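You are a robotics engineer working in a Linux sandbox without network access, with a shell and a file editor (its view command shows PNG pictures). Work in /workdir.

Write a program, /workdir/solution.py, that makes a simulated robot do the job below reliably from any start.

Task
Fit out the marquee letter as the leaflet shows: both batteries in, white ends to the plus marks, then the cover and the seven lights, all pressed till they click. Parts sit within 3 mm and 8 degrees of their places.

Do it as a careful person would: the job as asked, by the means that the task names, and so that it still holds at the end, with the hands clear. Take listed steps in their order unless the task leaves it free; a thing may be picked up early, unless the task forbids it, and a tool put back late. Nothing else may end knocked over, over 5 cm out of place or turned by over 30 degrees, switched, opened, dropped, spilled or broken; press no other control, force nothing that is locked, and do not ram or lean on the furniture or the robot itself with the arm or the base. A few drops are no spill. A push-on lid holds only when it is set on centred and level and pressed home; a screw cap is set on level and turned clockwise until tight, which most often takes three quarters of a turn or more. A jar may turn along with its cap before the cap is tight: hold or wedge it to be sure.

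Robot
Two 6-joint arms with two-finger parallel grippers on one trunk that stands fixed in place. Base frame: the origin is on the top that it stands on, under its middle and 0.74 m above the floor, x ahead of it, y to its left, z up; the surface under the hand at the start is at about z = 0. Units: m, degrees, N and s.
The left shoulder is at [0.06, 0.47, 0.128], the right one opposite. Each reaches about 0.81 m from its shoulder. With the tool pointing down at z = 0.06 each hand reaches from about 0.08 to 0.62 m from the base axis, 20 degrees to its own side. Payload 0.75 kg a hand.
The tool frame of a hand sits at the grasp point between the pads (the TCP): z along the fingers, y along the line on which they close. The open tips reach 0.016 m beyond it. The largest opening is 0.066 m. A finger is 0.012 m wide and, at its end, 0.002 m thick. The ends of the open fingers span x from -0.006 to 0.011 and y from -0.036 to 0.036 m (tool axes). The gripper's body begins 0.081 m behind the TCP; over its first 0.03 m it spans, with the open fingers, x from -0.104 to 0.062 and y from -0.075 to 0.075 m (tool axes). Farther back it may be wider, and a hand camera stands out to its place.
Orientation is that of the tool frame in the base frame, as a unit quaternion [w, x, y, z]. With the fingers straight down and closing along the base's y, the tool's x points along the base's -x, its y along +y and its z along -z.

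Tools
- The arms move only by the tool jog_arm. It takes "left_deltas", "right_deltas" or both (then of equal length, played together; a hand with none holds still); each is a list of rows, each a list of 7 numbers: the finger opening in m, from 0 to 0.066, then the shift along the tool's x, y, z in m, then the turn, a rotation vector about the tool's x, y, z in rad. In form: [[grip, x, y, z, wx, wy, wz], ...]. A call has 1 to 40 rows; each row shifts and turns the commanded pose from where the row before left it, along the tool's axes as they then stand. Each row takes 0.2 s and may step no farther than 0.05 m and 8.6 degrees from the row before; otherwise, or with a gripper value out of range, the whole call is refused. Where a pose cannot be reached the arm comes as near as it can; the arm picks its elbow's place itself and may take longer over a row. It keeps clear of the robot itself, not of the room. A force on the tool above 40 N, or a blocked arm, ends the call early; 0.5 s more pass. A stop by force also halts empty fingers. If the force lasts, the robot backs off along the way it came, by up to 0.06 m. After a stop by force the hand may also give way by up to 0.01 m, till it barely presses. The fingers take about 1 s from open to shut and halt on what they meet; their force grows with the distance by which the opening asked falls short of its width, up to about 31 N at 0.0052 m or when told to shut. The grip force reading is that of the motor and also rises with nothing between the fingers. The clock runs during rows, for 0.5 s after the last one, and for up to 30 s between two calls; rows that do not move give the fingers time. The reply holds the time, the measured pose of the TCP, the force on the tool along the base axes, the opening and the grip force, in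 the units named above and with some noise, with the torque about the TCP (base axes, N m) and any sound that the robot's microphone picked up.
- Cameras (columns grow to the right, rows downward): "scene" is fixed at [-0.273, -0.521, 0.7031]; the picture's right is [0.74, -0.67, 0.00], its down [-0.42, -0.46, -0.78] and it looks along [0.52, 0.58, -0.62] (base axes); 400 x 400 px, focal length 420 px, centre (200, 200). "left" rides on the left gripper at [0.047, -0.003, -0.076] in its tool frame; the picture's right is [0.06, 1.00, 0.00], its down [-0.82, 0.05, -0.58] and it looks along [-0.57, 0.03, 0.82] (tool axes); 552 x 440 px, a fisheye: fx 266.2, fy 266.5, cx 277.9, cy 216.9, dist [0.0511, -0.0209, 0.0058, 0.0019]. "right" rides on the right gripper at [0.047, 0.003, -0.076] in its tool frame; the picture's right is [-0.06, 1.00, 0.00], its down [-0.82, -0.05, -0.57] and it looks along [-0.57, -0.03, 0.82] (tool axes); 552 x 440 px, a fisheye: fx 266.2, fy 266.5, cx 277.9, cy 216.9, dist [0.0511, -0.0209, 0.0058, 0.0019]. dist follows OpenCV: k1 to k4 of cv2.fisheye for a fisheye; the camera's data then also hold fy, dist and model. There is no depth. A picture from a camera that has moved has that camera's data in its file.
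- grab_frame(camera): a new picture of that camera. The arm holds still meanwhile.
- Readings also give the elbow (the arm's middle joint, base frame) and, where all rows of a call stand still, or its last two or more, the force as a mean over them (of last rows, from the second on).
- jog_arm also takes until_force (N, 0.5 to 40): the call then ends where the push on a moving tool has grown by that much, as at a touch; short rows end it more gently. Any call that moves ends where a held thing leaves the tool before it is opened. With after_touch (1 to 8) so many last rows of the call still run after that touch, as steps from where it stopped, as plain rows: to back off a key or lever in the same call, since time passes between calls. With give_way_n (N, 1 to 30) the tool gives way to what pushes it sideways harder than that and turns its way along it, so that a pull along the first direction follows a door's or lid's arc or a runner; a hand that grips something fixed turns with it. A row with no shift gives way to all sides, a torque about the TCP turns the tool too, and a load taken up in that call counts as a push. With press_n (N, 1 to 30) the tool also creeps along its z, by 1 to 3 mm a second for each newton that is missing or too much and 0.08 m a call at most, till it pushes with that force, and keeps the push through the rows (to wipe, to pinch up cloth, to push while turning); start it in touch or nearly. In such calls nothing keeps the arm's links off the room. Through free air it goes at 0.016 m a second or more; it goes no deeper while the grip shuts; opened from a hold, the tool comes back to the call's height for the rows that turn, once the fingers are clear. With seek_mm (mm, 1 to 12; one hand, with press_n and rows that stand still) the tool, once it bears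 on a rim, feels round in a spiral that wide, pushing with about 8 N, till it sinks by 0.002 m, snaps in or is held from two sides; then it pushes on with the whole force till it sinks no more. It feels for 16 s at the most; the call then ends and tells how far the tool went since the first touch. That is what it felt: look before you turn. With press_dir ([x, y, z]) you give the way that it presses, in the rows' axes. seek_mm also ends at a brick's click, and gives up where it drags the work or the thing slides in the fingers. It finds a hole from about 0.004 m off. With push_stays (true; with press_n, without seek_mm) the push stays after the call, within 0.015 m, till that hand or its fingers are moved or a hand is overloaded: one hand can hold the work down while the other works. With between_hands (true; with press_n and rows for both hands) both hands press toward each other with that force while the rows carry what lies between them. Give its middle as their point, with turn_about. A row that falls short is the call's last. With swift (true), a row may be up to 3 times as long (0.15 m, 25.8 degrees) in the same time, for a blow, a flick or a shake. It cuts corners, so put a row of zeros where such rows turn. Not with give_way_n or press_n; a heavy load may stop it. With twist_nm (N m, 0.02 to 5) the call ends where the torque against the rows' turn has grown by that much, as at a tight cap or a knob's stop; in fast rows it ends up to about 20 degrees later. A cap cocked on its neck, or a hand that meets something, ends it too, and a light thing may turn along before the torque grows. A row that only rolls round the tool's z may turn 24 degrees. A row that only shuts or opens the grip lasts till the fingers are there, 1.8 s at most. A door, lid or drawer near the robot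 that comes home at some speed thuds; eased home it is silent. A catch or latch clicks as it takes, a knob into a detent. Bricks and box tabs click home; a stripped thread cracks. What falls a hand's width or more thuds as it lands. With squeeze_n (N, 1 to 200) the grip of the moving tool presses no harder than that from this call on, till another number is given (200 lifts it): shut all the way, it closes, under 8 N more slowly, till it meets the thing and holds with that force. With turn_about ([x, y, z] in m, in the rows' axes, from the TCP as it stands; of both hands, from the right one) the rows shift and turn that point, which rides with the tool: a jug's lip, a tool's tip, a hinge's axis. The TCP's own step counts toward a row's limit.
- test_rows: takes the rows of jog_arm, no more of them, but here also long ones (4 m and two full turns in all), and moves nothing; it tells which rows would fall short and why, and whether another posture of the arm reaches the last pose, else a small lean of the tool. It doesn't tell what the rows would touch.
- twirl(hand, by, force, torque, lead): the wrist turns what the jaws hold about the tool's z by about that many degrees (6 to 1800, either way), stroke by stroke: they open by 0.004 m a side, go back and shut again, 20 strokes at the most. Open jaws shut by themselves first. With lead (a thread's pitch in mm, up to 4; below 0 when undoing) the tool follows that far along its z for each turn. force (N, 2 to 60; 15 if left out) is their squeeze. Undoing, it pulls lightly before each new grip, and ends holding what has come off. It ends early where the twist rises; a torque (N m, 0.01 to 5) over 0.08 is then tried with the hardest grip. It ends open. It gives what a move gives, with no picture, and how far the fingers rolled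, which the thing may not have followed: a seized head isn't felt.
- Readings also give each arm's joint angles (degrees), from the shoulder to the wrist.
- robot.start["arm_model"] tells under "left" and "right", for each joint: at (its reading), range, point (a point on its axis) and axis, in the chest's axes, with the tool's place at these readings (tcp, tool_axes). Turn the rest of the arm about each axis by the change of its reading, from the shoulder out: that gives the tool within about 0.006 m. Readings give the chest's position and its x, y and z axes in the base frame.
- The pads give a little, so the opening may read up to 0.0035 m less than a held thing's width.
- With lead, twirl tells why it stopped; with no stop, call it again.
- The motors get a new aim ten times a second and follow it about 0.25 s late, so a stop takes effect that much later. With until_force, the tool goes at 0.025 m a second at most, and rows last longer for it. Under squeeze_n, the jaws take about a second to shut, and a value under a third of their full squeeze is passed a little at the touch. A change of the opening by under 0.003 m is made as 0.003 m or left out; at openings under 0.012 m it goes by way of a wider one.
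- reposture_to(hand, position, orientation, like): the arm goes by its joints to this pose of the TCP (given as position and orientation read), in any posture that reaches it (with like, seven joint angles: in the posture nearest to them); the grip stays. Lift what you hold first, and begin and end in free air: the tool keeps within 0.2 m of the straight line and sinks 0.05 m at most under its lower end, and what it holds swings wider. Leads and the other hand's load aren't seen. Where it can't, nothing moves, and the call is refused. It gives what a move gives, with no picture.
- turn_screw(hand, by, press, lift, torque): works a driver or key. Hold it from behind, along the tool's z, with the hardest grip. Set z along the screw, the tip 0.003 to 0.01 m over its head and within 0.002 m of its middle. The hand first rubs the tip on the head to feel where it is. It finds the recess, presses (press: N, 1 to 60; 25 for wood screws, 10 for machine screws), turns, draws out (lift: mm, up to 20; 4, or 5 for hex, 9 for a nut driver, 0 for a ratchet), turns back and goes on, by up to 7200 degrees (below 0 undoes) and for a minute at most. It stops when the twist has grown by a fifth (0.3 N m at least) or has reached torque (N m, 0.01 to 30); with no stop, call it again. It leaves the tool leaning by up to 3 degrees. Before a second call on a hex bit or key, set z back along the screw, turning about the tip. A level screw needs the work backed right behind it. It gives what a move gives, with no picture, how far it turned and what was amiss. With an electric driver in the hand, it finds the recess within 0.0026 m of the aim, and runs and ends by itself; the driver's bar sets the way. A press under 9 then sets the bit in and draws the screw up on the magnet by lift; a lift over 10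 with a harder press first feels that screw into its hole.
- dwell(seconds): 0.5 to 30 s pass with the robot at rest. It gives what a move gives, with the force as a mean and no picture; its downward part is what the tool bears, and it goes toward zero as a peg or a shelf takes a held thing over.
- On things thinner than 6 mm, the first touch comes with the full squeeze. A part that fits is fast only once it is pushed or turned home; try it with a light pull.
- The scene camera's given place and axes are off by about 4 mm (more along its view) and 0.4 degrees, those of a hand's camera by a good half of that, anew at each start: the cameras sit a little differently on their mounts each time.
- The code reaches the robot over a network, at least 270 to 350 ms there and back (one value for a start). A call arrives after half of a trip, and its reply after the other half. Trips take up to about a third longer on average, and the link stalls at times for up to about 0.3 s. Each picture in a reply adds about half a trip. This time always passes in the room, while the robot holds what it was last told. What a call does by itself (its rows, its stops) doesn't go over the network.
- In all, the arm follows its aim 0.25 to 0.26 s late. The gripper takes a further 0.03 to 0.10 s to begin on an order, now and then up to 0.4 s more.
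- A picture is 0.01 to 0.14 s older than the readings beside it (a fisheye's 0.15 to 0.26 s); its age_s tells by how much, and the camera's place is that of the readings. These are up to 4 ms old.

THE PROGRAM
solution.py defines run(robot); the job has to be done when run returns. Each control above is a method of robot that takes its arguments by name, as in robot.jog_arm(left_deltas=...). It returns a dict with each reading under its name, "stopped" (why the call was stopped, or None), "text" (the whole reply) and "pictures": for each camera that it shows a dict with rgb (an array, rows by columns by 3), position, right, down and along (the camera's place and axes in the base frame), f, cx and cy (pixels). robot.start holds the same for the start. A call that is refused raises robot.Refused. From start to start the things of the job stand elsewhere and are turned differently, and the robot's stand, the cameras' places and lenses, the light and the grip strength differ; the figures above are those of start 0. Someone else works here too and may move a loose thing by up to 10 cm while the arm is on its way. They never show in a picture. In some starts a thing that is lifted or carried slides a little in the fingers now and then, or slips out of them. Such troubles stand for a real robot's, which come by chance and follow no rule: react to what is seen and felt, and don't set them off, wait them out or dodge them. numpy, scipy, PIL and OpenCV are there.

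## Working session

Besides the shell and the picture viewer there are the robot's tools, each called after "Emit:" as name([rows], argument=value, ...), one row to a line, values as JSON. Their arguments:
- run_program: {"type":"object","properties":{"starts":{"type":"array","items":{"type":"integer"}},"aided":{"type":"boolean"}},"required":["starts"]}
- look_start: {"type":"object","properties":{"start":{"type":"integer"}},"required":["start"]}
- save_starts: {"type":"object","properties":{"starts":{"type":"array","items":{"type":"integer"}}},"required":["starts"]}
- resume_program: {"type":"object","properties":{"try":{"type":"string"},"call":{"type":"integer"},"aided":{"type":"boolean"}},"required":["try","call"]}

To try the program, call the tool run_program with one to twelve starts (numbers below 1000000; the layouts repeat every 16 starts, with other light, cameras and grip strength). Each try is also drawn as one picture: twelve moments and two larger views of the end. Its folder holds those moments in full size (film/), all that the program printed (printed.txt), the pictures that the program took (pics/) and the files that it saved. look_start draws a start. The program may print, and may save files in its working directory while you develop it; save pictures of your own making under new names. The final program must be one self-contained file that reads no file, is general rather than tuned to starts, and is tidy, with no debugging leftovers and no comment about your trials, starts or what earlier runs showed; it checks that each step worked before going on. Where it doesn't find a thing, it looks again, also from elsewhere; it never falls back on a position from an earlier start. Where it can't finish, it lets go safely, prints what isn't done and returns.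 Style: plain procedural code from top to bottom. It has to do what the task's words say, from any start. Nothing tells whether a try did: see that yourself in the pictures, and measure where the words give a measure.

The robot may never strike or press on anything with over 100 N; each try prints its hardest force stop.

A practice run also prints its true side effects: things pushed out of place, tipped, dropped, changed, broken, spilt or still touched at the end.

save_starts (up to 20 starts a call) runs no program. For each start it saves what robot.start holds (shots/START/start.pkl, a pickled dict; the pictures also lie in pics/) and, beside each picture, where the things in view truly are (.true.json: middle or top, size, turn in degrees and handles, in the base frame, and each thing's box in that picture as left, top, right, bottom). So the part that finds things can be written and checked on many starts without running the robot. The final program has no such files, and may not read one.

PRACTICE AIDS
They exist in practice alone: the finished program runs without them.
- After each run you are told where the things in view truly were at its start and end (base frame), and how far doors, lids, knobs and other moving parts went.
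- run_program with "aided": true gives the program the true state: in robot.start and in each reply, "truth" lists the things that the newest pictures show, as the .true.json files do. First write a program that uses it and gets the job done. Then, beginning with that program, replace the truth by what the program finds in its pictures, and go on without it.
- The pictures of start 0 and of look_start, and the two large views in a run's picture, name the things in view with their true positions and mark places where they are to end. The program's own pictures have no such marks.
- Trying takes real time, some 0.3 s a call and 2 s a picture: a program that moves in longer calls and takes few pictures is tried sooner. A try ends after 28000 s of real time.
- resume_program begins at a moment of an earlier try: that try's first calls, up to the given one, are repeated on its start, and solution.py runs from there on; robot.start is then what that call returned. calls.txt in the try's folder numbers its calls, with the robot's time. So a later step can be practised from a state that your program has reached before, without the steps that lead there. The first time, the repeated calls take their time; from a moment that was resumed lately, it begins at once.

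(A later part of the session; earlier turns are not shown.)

```bash
cd /workdir; ls; wc -l src/*.py dev/*.py; cat src/10_base.py
```

```text
dev
pics
runs
shots
show.py
solution.py
src
start0
v
  243 src/10_base.py
  183 src/20_letter.py
  124 src/30_parts.py
  198 src/40_room.py
  232 src/50_find.py
   86 dev/ba.py
   35 dev/err.py
   34 dev/harness.py
   59 dev/kin.py
   11 dev/lag.py
   31 dev/off.py
   24 dev/vis.py
   11 dev/x0.py
   57 dev/x1.py
   20 dev/x2.py
    9 dev/x3.py
 1357 total
from types import SimpleNamespace

import cv2
import numpy as np
from scipy.ndimage import gaussian_filter1d, map_coordinates
from scipy.spatial.transform import Rotation

rad = np.radians
norm = np.linalg.norm
X, Y, Z = np.eye(3)
HANDS = ("left", "right")
S = SimpleNamespace()


class Trouble(Exception):
    """A step did not work; the caller may try it again."""


# ---------------------------------------------------------------- poses (4 x 4 matrices)

def turn(vector):
    return cv2.Rodrigues(np.asarray(vector, float))[0]


def turn_of(matrix):
    return Rotation.from_matrix(matrix[:3, :3]).as_rotvec()


def pose(position=(0, 0, 0), axes=np.eye(3)):
    result = np.eye(4)
    result[:3, :3], result[:3, 3] = axes, position
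    return result


def inverse(frame):
    return pose(-frame[:3, :3].T @ frame[:3, 3], frame[:3, :3].T)


def place(frame, points):
    return np.asarray(points) @ frame[:3, :3].T + frame[:3, 3]


def shifted(frame, offset):
    return pose(frame[:3, 3] + offset, frame[:3, :3])


def nudged(frame, step):
    """The frame shifted by step[:3] and turned about its own origin by step[3:]."""
    return pose(frame[:3, 3] + step[:3], turn(step[3:]) @ frame[:3, :3])


def difference(goal, frame):
    return np.r_[goal[:3, 3] - frame[:3, 3], turn_of(goal[:3, :3] @ frame[:3, :3].T)]


def unit(vector):
    return vector / (norm(vector, axis=-1, keepdims=True) + 1e-12)


def swing(start, end):
    """The least turn that takes one direction to another."""
    axis = np.cross(start, end)
    return turn(unit(axis) * np.arctan2(norm(axis), start @ end))


def downward(yaw, pitch=0.0, roll=0.0):
    """Tool axes with the fingers down, in degrees; a positive pitch lowers the camera's side."""
    return turn(Z * rad(yaw)) @ np.diag([-1.0, 1.0, -1.0]) @ turn(-Y * rad(pitch)) @ turn(X * rad(roll))


# ---------------------------------------------------------------- the arms' kinematics

UPPER_ARM, FOREARM, HAND_LENGTH, ELBOW_OFFSET = 0.3059, 0.3, 0.1998, rad(11.23)
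JOINT_LOW = rad([-170, -98, 8, -135, 14, -168])
JOINT_HIGH = rad([170, 66, 172, 135, 120, 168])
JOINT_PLAY = rad([0.22, 0.5, 0.25, 0.12, 0.08, 0.22])
CAMERA = np.array([0.047, 0.0, -0.076])


def chain(hand, q):
    """The tool's pose, and a point and a direction for each joint's axis."""
    waist = turn(Z * q[0])
    shoulder = S.shoulder[hand]
    elbow = shoulder + waist @ turn(Y * (q[1] + ELBOW_OFFSET))[:, 2] * UPPER_ARM
    fore = waist @ turn(Y * (q[1] + q[2])) @ turn(Z * q[3])
    wrist = elbow + fore[:, 2] * FOREARM
    axes = fore @ turn(Y * q[4]) @ turn(Z * q[5])
    points = np.array([shoulder, shoulder, elbow, wrist, wrist, wrist])
    directions = np.array([Z, waist[:, 1], waist[:, 1], fore[:, 2], fore[:, 1], axes[:, 2]])
    return pose(wrist + axes[:, 2] * HAND_LENGTH, axes), points, directions


def joints(hand, tool):
    """Joint angles for one tool pose or a stack of them; out of reach, the arm is stretched."""
    wrist = tool[..., :3, 3] - tool[..., :3, 2] * HAND_LENGTH - S.shoulder[hand]
    reach = np.clip(norm(wrist, axis=-1), 0.02, UPPER_ARM + FOREARM - 1e-6)
    waist = np.arctan2(wrist[..., 1], wrist[..., 0])
    lean = np.arctan2(np.hypot(wrist[..., 0], wrist[..., 1]), wrist[..., 2])
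    upper = lean - np.arccos((UPPER_ARM ** 2 + reach ** 2 - FOREARM ** 2) / (2 * UPPER_ARM * reach))
    fore = lean + np.arccos((FOREARM ** 2 + reach ** 2 - UPPER_ARM ** 2) / (2 * FOREARM * reach))
    frame = Rotation.from_euler("ZY", np.stack([waist, fore], -1)).as_matrix()
    m = np.swapaxes(frame, -1, -2) @ tool[..., :3, :3]
    return np.stack([waist, upper - ELBOW_OFFSET, fore - upper + ELBOW_OFFSET,
                     np.arctan2(m[..., 1, 2], m[..., 0, 2]), np.arccos(np.clip(m[..., 2, 2], -1, 1)),
                     np.arctan2(m[..., 2, 1], -m[..., 2, 0])], -1)


def joint_margin(q):
    return np.minimum(q - JOINT_LOW, JOINT_HIGH - q).min(-1)


def read_pose(hand):
    w, x, y, z = S.reply[hand + "_orientation"]
    return pose(S.reply[hand + "_position"], Rotation.from_quat([x, y, z, w]).as_matrix())


# ---------------------------------------------------------------- where the hands truly are
# Each arm has 19 errors: the shift and tilt of its foot, the zero of each joint, the sag of
# shoulder and elbow, and the shift and turn of its camera on the mount.

ARM_SPREAD = np.r_[[0.005] * 3, rad([0.7, 0.7, 1.5, 1.5, 1.5, 3, 3, 3, 0.4, 0.4]), [0.002] * 3, rad([0.25] * 3)]


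def error_axes(hand, reading):
    """Point, direction and share of each turning error of the arm, from its foot outward."""
    _, points, directions = chain(hand, joints(hand, reading))
    levers = norm((reading[:3, 3] - reading[:3, 2] * 0.1 - points[1:3])[:, :2], axis=1) / 0.3 - 1
    foot = S.shoulder[hand]
    return [(3, foot, X, 1), (4, foot, Y, 1), (5, foot, Z, 1),
            (6, points[1], directions[1], 1), (11, points[1], directions[1], levers[0]),
            (7, points[2], directions[2], 1), (12, points[2], directions[2], levers[1]),
            (8, points[3], directions[3], 1), (9, points[4], directions[4], 1), (10, points[5], directions[5], 1)]


def distortion(hand, reading):
    """The rigid motion that takes the hand from where it is read to where it is."""
    errors = S.errors[hand]
    motion = pose(errors[:3])
    for index, point, direction, share in error_axes(hand, reading):
        axes = turn(direction * errors[index] * share)
        motion = motion @ pose(point - axes @ point, axes)
    return motion


def true_pose(hand):
    reading = read_pose(hand)
    return distortion(hand, reading) @ reading


def reading_for(hand, goal):
    reading = goal
    for _ in range(4):
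        reading = inverse(distortion(hand, reading)) @ goal
    return reading


def true_camera(view):
    errors = S.errors[view.hand]
    return distortion(view.hand, view.reading) @ view.read_camera @ pose(errors[13:16], turn(errors[16:]))


def true_tool(view):
    return distortion(view.hand, view.reading) @ view.reading


def calibrate():
    """Fit the letter's pose and both arms' errors to all the sightings of the letter."""
    count = len(ARM_SPREAD)
    spread = np.r_[1.0, 1.0, 1.0, ARM_SPREAD, ARM_SPREAD]
    for _ in range(4):
        normal = np.diag(spread ** -2.0)
        pull = -normal @ np.r_[0, 0, 0, S.errors["left"], S.errors["right"]]
        for view in S.sightings:
            camera = true_camera(view)
            eye, first = camera[:3, 3], 3 + count * HANDS.index(view.hand)
            slopes = np.zeros((6, len(spread)))
            slopes[:2, :2] = -np.eye(2)
            slopes[:, 2] = -np.r_[np.cross(Z, eye - S.letter[:3, 3]), Z]
            slopes[:3, first:first + 3] = np.eye(3)
            for index, point, direction, share in error_axes(view.hand, view.reading):
                slopes[:, first + index] = np.r_[np.cross(direction, eye - point), direction] * share
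            slopes[:3, first + 13:first + 16] = slopes[3:, first + 16:first + 19] = camera[:3, :3]
            miss = difference(S.letter @ view.seen_from, camera)
            weight = view.certainty / (1 + miss @ view.certainty @ miss / max(30.0, 3e4 / len(S.sightings) ** 3))
            normal += slopes.T @ weight @ slopes
            pull += slopes.T @ weight @ miss
        step = np.linalg.solve(normal, pull)
        S.letter = nudged(S.letter, np.r_[step[:2], 0, 0, 0, step[2]])
        S.errors = {"left": S.errors["left"] + step[3:3 + count], "right": S.errors["right"] + step[3 + count:]}


# ---------------------------------------------------------------- moving

def play(hand, path, rest=2, **options):
    """Take the hand through a list of readings, then hold still for some rows."""
    frames = [read_pose(hand)] + list(path)
    steps = [inverse(a) @ b for a, b in zip(frames, frames[1:])] + [np.eye(4)] * rest
    rows = [[float(v) for v in (S.opening[hand], *step[:3, 3], *turn_of(step))] for step in steps]
    before = joints(hand, frames[0])
    for first in range(0, len(rows), 40):
        S.reply = S.robot.jog_arm(**{hand + "_deltas": rows[first:first + 40]}, **options)
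        S.clicks += "click" in S.reply["text"]
        if S.reply["stopped"]:
            break
    lag = S.lag[hand] + joints(hand, frames[-1]) - joints(hand, read_pose(hand))
    moved = joints(hand, read_pose(hand)) - before
    S.lag[hand] = np.where(abs(moved) > rad(0.15), np.sign(moved) * JOINT_PLAY, np.clip(lag, -JOINT_PLAY, JOINT_PLAY))
    return S.reply["stopped"]


def straight(start, end, stride):
    step = difference(end, start)
    count = int(max(norm(step[:3]) / stride, norm(step[3:]) / 0.13)) + 1
    return [nudged(start, step * (i + 1) / count) for i in range(count)]


def against_friction(hand, reading):
    """The reading to ask for, so that the joints' friction lets them come to rest at this one."""
    q = joints(hand, reading)
    wanted = q - joints(hand, read_pose(hand))
    slack = (np.sign(wanted) * JOINT_PLAY - S.lag[hand]) * np.clip(abs(wanted) / rad(0.12) - 0.3, 0, 1)
    return chain(hand, q + slack)[0]


def move(hand, goal, stride=0.025, **options):
    """A straight move of the true tool pose."""
    return play(hand, straight(read_pose(hand), against_friction(hand, reading_for(hand, goal)), stride), **options)


def settle(hand, goal, point=np.zeros(3), across=0.0005, along=0.0015, tries=8):
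    """Correct until a point that rides with the tool is where the goal has it."""
    for _ in range(tries):
        miss = place(goal, point) - place(true_pose(hand), point)
        if norm(miss[:2]) < across and abs(miss[2]) < along:
            return True
        move(hand, goal)
    return False


def set_fingers(hand, opening, **options):
    S.opening[hand] = opening
    play(hand, [], rest=4, **options)
    return S.reply[hand + "_gripper_width"]
```

```bash
cd /workdir; cat src/20_letter.py src/30_parts.py
```

```text
# ---------------------------------------------------------------- pictures

def project(view, camera, points):
    local = (points - camera[:3, 3]) @ camera[:3, :3]
    off_axis = np.hypot(local[..., 0], local[..., 1]) + 1e-12
    angle = np.arctan2(off_axis, local[..., 2])
    radius = angle * np.polyval(view.lens, angle ** 2)
    return local[..., :2] * (radius / off_axis)[..., None] * view.focal + view.centre


def rays(view, camera, pixels):
    flat = (pixels - view.centre) / view.focal
    radius = angle = norm(flat, axis=-1, keepdims=True)
    for _ in range(6):
        angle = radius / np.polyval(view.lens, angle ** 2)
    return np.concatenate([unit(flat) * np.sin(angle), np.cos(angle)], -1) @ camera[:3, :3].T


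def sample(image, pixels, outside=0.0):
    if image.ndim == 3:
        return np.stack([sample(image[..., i], pixels, outside) for i in range(image.shape[2])], -1)
    return map_coordinates(image, [pixels[..., 1], pixels[..., 0]], order=1, cval=outside)


def blind_spots(view):
    """The pixels that show the hand's own fingers, or nothing."""
    rows, columns = np.indices(view.rgb.shape[:2])
    blind = (np.hypot(columns - view.centre[0], rows - view.centre[1]) > 288).astype(np.uint8)
    camera = inverse(true_tool(view)) @ true_camera(view)
    for side in (-1, 1):
        for near, far in zip(FINGER, FINGER[1:]):
            corners = [(x, side * (view.width / 2 + y), z) for z, low, high, thick in (near, far)
                       for x in np.linspace(low, high, 4) for y in np.linspace(0, thick, 4)]
            outline = cv2.convexHull(project(view, camera, np.array(corners)).round().astype(np.int32))
            cv2.fillConvexPoly(blind, outline, 1)
    return cv2.dilate(blind, np.ones((7, 7), np.uint8)).astype(np.float32)


def look(hand):
    picture = S.robot.grab_frame(camera=hand)["pictures"][hand]
    axes = Rotation.from_matrix(np.array([picture["right"], picture["down"], picture["along"]]).T).as_matrix()
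    view = SimpleNamespace(hand=hand, reading=read_pose(hand), read_camera=pose(picture["position"], axes),
                           width=S.reply[hand + "_gripper_width"], rgb=np.asarray(picture["rgb"], np.float32),
                           lens=np.r_[np.asarray(picture["dist"])[::-1], 1.0],
                           focal=np.array([picture["f"], picture["fy"]]), centre=np.array([picture["cx"], picture["cy"]]))
    view.blind, view.channels = blind_spots(view), {}
    return view


def find_edges(view, image, pixels, normals, reach, least):
    """Along each normal, the offset in pixels at which the image rises most steeply."""
    offsets = np.arange(-reach - 2, reach + 2.01, 0.5)
    line = pixels[:, None] + normals[:, None] * offsets[:, None]
    rise = 2 * gaussian_filter1d(sample(image, line), 1.5, axis=1, order=1)
    hidden = sample(view.blind, line, 1.0) > 0
    rise[hidden] = 0
    rows, best = np.arange(len(pixels)), np.argmax(rise[:, 4:-4], 1) + 4
    before, peak, after = (rise[rows, best + i] for i in (-1, 0, 1))
    found = (peak > least) & (peak >= before) & (peak >= after)
    found &= ~(hidden[rows, best - 2] | hidden[rows, best + 2] | hidden[:, len(offsets) // 2])
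    return offsets[best] + np.clip(0.25 * (before - after) / (before - 2 * peak + after - 1e-9), -0.5, 0.5), found


def image_normals(view, camera, points, inward, tangents):
    pixels = project(view, camera, points)
    along = unit(project(view, camera, points + tangents * 1e-4) - pixels)
    normals = along[:, ::-1] * [-1, 1]
    side = ((project(view, camera, points + inward * 1e-4) - pixels) * normals).sum(1)
    return pixels, normals * np.sign(side)[:, None]


def redness(rgb):
    return rgb[..., 0] - rgb[..., 1:].mean(-1)


def paleness(rgb):
    return rgb[..., 1:].mean(-1)


# ---------------------------------------------------------------- the letter

# A finger's sections: place along the tool's z, extent along x, thickness.
FINGER = [(0.016, -0.0045, 0.0075, 0.002), (-0.03, -0.01, 0.014, 0.02), (-0.06, -0.016, 0.02, 0.045),
          (-0.081, -0.016, 0.02, 0.045)]

# In the letter's frame: origin on the table under its middle, x from the battery box to the H's top.
BOARD_TOP, FACE_TOP, SOCKET_TOP, BOX_TOP = 0.011, 0.035, 0.045, 0.0565
FACE = np.array([(-0.049, -0.076), (0.117, -0.076), (0.117, -0.03), (0.056, -0.03), (0.056, 0.03), (0.117, 0.03),
                 (0.117, 0.076), (-0.049, 0.076), (-0.049, 0.03), (0.012, 0.03), (0.012, -0.03), (-0.049, -0.03)])
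PLINTH = np.array([(-0.117, -0.092), (-0.049, -0.092), (-0.049, 0.092), (-0.117, 0.092)])
BOX_X = -0.0822
SOCKETS = [("blue", 0.034, 0.0), ("green", 0.034, 0.053), ("green", 0.034, -0.053), ("yellow", 0.094, 0.053),
           ("yellow", -0.026, 0.053), ("yellow", 0.094, -0.053), ("yellow", -0.026, -0.053)]


def border(corners, height, gap=0.005):
    """Points along a polygon that runs anticlockwise, and the inward direction at each."""
    points, inward = [], []
    for a, b in zip(corners, np.roll(corners, -1, 0)):
        length, along = norm(b - a), unit(b - a)
        for distance in np.linspace(0.003, length - 0.003, max(2, int(length / gap))):
            points.append([*(a + along * distance), height])
            inward.append([-along[1], along[0], 0])
    return np.array(points), np.array(inward)


def letter_edges(eye, fine):
    """The letter's edges that show well from the eye: points, inward directions, and which are red."""
    points, inward = border(FACE, FACE_TOP)
    keep = points[:, 0] > -0.044
    parts = [(points[keep], inward[keep], True)]
    if fine:
        points, inward = border(PLINTH, FACE_TOP)
        keep = (abs(points[:, 1]) > 0.045) & ((unit(eye - points) * inward).sum(1) > 0.05)
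        parts.append((points[keep], inward[keep], False))
        angles = np.arange(12) * np.pi / 6
        outward = np.c_[np.cos(angles), np.sin(angles), 0 * angles]
        for index, (_, x, y) in enumerate(SOCKETS):
            if index not in S.filled:
                parts.append(([x, y, SOCKET_TOP] + outward * 0.0039, outward, False))
    return (np.vstack([part[0] for part in parts]), np.vstack([part[1] for part in parts]),
            np.concatenate([[part[2]] * len(part[0]) for part in parts]).astype(bool))


def sight_letter(view, camera, reaches=(12, 7, 4, 3, 2)):
    """Fit the camera's pose to the letter's edges and keep it as a sighting, if it fits well."""
    red, pale = redness(view.rgb), paleness(view.rgb)
    for reach in reaches:
        points, inward, is_red = letter_edges(place(inverse(S.letter), camera[:3, 3]), reach < 4)
        points, inward = place(S.letter, points), inward @ S.letter[:3, :3].T
        pixels, normals = image_normals(view, camera, points, inward, np.cross(inward, Z))
        offsets, found = np.where(is_red, find_edges(view, red, pixels, normals, reach, 9),
                                  find_edges(view, pale, pixels, normals, reach, 9))
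        targets = pixels + normals * offsets[:, None]
        for iteration in range(4):
            now = project(view, camera, points)
            miss = ((targets - now) * normals).sum(1)
            slopes = np.stack([((project(view, nudged(camera, e * 1e-5), points) - now) * normals).sum(1) / 1e-5
                               for e in np.eye(6)], 1)
            scale = max(0.4, reach / 4 / (1 + iteration))
            weights = found / (scale ** 2 + miss ** 2)
            normal = slopes.T @ (slopes * weights[:, None])
            damping = np.diag(np.r_[[0.002] * 3, [0.05] * 3] ** -2.0) * (10 if reach > 10 else 0.01)
            camera = nudged(camera, np.linalg.solve(normal + damping, slopes.T @ (weights * miss)))
    fits = (found > 0) & (abs(miss) < 0.6)
    visible = sample(view.blind, pixels, 1.0) == 0
    if fits.sum() < 70 or fits.sum() < 0.55 * visible.sum():
        return False
    doubt = np.linalg.inv(normal / 2 + damping) + np.diag(np.r_[[0.0002] * 3, rad([0.04] * 3)] ** 2)
    S.sightings.append(SimpleNamespace(hand=view.hand, reading=view.reading, read_camera=view.read_camera,
                                       seen_from=inverse(S.letter) @ camera, certainty=np.linalg.inv(doubt)))
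    calibrate()
    return True


def from_above(view, image, height, middle, half, cell):
    """The image as a map of a level plane: rows run along x, columns along y. Also where it is seen."""
    steps = np.arange(-half, half, cell)
    x, y = np.meshgrid(middle[0] + steps, middle[1] + steps, indexing="ij")
    pixels = project(view, true_camera(view), np.stack([x, y, np.full_like(x, height)], -1))
    return sample(image, pixels).astype(np.float32), (sample(view.blind, pixels, 1.0) == 0).astype(np.float32)


def spot_letter(view):
    """The letter's rough pose, from the best match of its red face and white plinth."""
    cell, middle, half, size = 0.003, np.array([0.28, 0.0]), 0.45, 101
    rgb, seen = from_above(view, view.rgb, FACE_TOP, middle, half, cell)
    red = (redness(rgb) > 0.5 * rgb[..., 0] + 8) * seen
    white = (paleness(rgb) > np.percentile(paleness(rgb)[seen > 0], 70)) * seen
    best = (0.0, None)
    for yaw in rad(np.arange(0, 360, 4)):
        face, plinth = np.zeros((2, size, size), np.float32)
        for canvas, outline in ((face, FACE), (plinth, PLINTH)):
            corners = (outline @ turn(Z * yaw)[:2, :2].T / cell + size // 2).round().astype(np.int32)
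            cv2.fillPoly(canvas, [corners[:, ::-1].copy()], 1.0)
        score = cv2.filter2D(red, -1, 2 * face - cv2.dilate(face, np.ones((11, 11)))) / face.sum()
        score += 0.3 * cv2.filter2D(white, -1, plinth) / plinth.sum()
        where = np.unravel_index(score.argmax(), score.shape)
        if score[where] > best[0]:
            best = (score[where], pose([*(middle - half + np.array(where) * cell), 0], turn(Z * yaw)))
    return best[1] if best[0] > 0.6 else None


# ---------------------------------------------------------------- the parts
# A light's frame is at the globe's middle with z along the stem, a battery's at its middle with z to
# the white end, the cover's at the middle of the plate's top with z up and x along the handle.

GLOBE, COLLAR, COLLAR_END, STEM, STEM_END = 0.0105, 0.007, 0.0177, 0.0039, 0.0275
CELL, CELL_HALF, CELL_BAND = 0.007, 0.0245, 0.0105
PLATE, PLATE_TOP, HANDLE, HANDLE_TOP = np.array([0.034, 0.029]), 0.007, np.array([0.015, 0.006]), 0.012
HUES = {"yellow": (0, 1, -1), "green": (-0.6, 1, -0.4), "blue": (-0.5, -0.5, 1), "battery": (0.5, -1, 0.5)}


def channel(view, name):
    if name not in view.channels:
        if name in HUES:
            view.channels[name] = view.rgb @ np.array(HUES[name], np.float32)
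        else:
            view.channels[name] = view.rgb.min(-1) if name == "white" else -view.rgb.mean(-1)
    return view.channels[name]


def arc(middle, radius, first, second, angles):
    """Points on a circle, with the inward direction and the tangent at each."""
    outward = np.cos(angles)[:, None] * first + np.sin(angles)[:, None] * second
    return middle + radius * outward, -outward, np.cross(np.cross(first, second), outward)


def ball_outline(middle, radius, eye, angles):
    """A ball's outline as seen from the eye; angle 0 is on the side to which z points."""
    sight, share = unit(eye - middle), radius / norm(eye - middle)
    side = unit(np.cross(sight, Z))
    return arc(middle + sight * radius * share, radius * np.sqrt(1 - share ** 2), np.cross(side, sight), side, angles)


def rod_outline(radius, stations, eye):
    """The two flanks of a rod along z, as seen from the eye."""
    toward = unit(eye * [1, 1, 0])
    grazing = np.arccos(min(1.0, radius / (norm(eye[:2]) + 1e-9)))
    points, inward, _ = arc(0, radius, toward, np.cross(Z, toward), np.repeat([-grazing, grazing], len(stations)))
    return points + np.tile(stations, 2)[:, None] * Z, inward, np.tile(Z, (len(points), 1))


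def rim_outline(radius, station, facing, eye, angles):
    """The rim of a rod's end that faces along z (1) or against it (-1), where it bounds the rod."""
    near = unit(eye * [1, 1, 0]) * (-1 if (eye[2] - station) * facing > 0 else 1)
    points, _, tangents = arc(station * Z, radius, near, np.cross(Z, near), angles)
    return points, np.tile(-facing * Z, (len(points), 1)), tangents


def chosen(outline, keep):
    return tuple(array[keep] for array in outline)


def behind_ball(points, middle, radius, eye):
    sight = unit(points - eye)
    return norm(np.cross(middle - eye, sight), axis=-1) < radius


def light_outline(kind, eye):
    globe = ball_outline(np.zeros(3), GLOBE - 0.0003, eye, rad(np.arange(0, 360, 10)))
    if unit(eye)[2] > -0.55:
        globe = chosen(globe, ~behind_ball(globe[0], Z * 0.009, COLLAR * 1.15, eye)
                       & ~(behind_ball(globe[0], Z * 0.019, COLLAR * 1.15, eye)))
    white = [rod_outline(COLLAR, np.linspace(0.0105, COLLAR_END - 0.001, 6), eye),
             rim_outline(COLLAR, COLLAR_END, 1, eye, rad([-58, -48, 48, 58]))]
    tip = [rod_outline(STEM, np.linspace(COLLAR_END + 0.0015, STEM_END - 0.003, 4), eye),
           ball_outline(Z * (STEM_END - STEM), STEM, eye, rad(np.arange(-45, 46, 15)))]
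    white += [chosen(part, ~behind_ball(part[0], Z * (COLLAR_END - 0.006), COLLAR, eye)) for part in tip]
    white = [chosen(part, ~behind_ball(part[0], np.zeros(3), GLOBE + 0.0007, eye)) for part in white]
    return [(kind, globe)] + [("white", part) for part in white]


def battery_outline(kind, eye):
    angles = rad(np.arange(-50, 51, 20))
    near = unit(eye * [1, 1, 0])
    band = arc(CELL_BAND * Z, CELL, near, np.cross(Z, near), angles)
    return [(kind, rod_outline(CELL, np.linspace(-CELL_HALF + 0.002, CELL_BAND - 0.002, 14), eye)),
            (kind, rim_outline(CELL, -CELL_HALF, -1, eye, angles)),
            (kind, (band[0], np.tile(-Z, (len(angles), 1)), band[2])),
            ("white", rod_outline(CELL, np.linspace(CELL_BAND + 0.002, CELL_HALF - 0.002, 6), eye))]


def rectangle(half):
    return half * np.array([(-1, -1), (1, -1), (1, 1), (-1, 1)])


def cover_outline(kind, eye):
    points, inward = border(rectangle(PLATE), 0.0, 0.003)
    points[((eye - points) * inward).sum(1) < 0, 2] = -0.0015
    return [("dark", (points, inward, np.cross(inward, Z)))]


def outline(kind, eye):
    return {"battery": battery_outline, "cover": cover_outline}.get(kind, light_outline)(kind, eye)


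def fit_part(kind, frame, shots, spread, reaches=(6, 4, 2.5, 2), only=None):
    """Fit a part's frame to its outline in the shots, each a view and its camera's pose.

    The spread tells how far the frame may be off. Gives the frame and the share of edges that fit.
    """
    guess, prior = frame, np.diag(np.asarray(spread, float) ** -2.0)
    for reach in reaches:
        edges, expected = [], 0
        for view, camera in shots:
            for name, (points, inward, tangents) in outline(kind, place(inverse(frame), camera[:3, 3])):
                if len(points) and only in (None, name):
                    axes = frame[:3, :3].T
                    pixels, normals = image_normals(view, camera, place(frame, points), inward @ axes, tangents @ axes)
                    offsets, found = find_edges(view, channel(view, name), pixels, normals, reach, 3.5)
                    expected += (sample(view.blind, pixels, 1.0) == 0).sum()
                    edges.append((view, camera, points[found], normals[found], (pixels + normals * offsets[:, None])[found]))

        def misses(trial):
            return np.concatenate([((targets - project(view, camera, place(trial, points))) * normals).sum(1)
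                                   for view, camera, points, normals, targets in edges])

        for iteration in range(3):
            miss = misses(frame)
            slopes = np.stack([(miss - misses(nudged(frame, e * 1e-5))) / 1e-5 for e in np.eye(6)], 1)
            weights = 0.3 / (max(0.5, reach / 3 / (1 + iteration)) ** 2 + miss ** 2)
            frame = nudged(frame, np.linalg.solve(slopes.T @ (slopes * weights[:, None]) + prior,
                                                  slopes.T @ (weights * miss) + prior @ difference(guess, frame)))
    return frame, (abs(misses(frame)) < 0.9).sum() / max(expected, 20)
```

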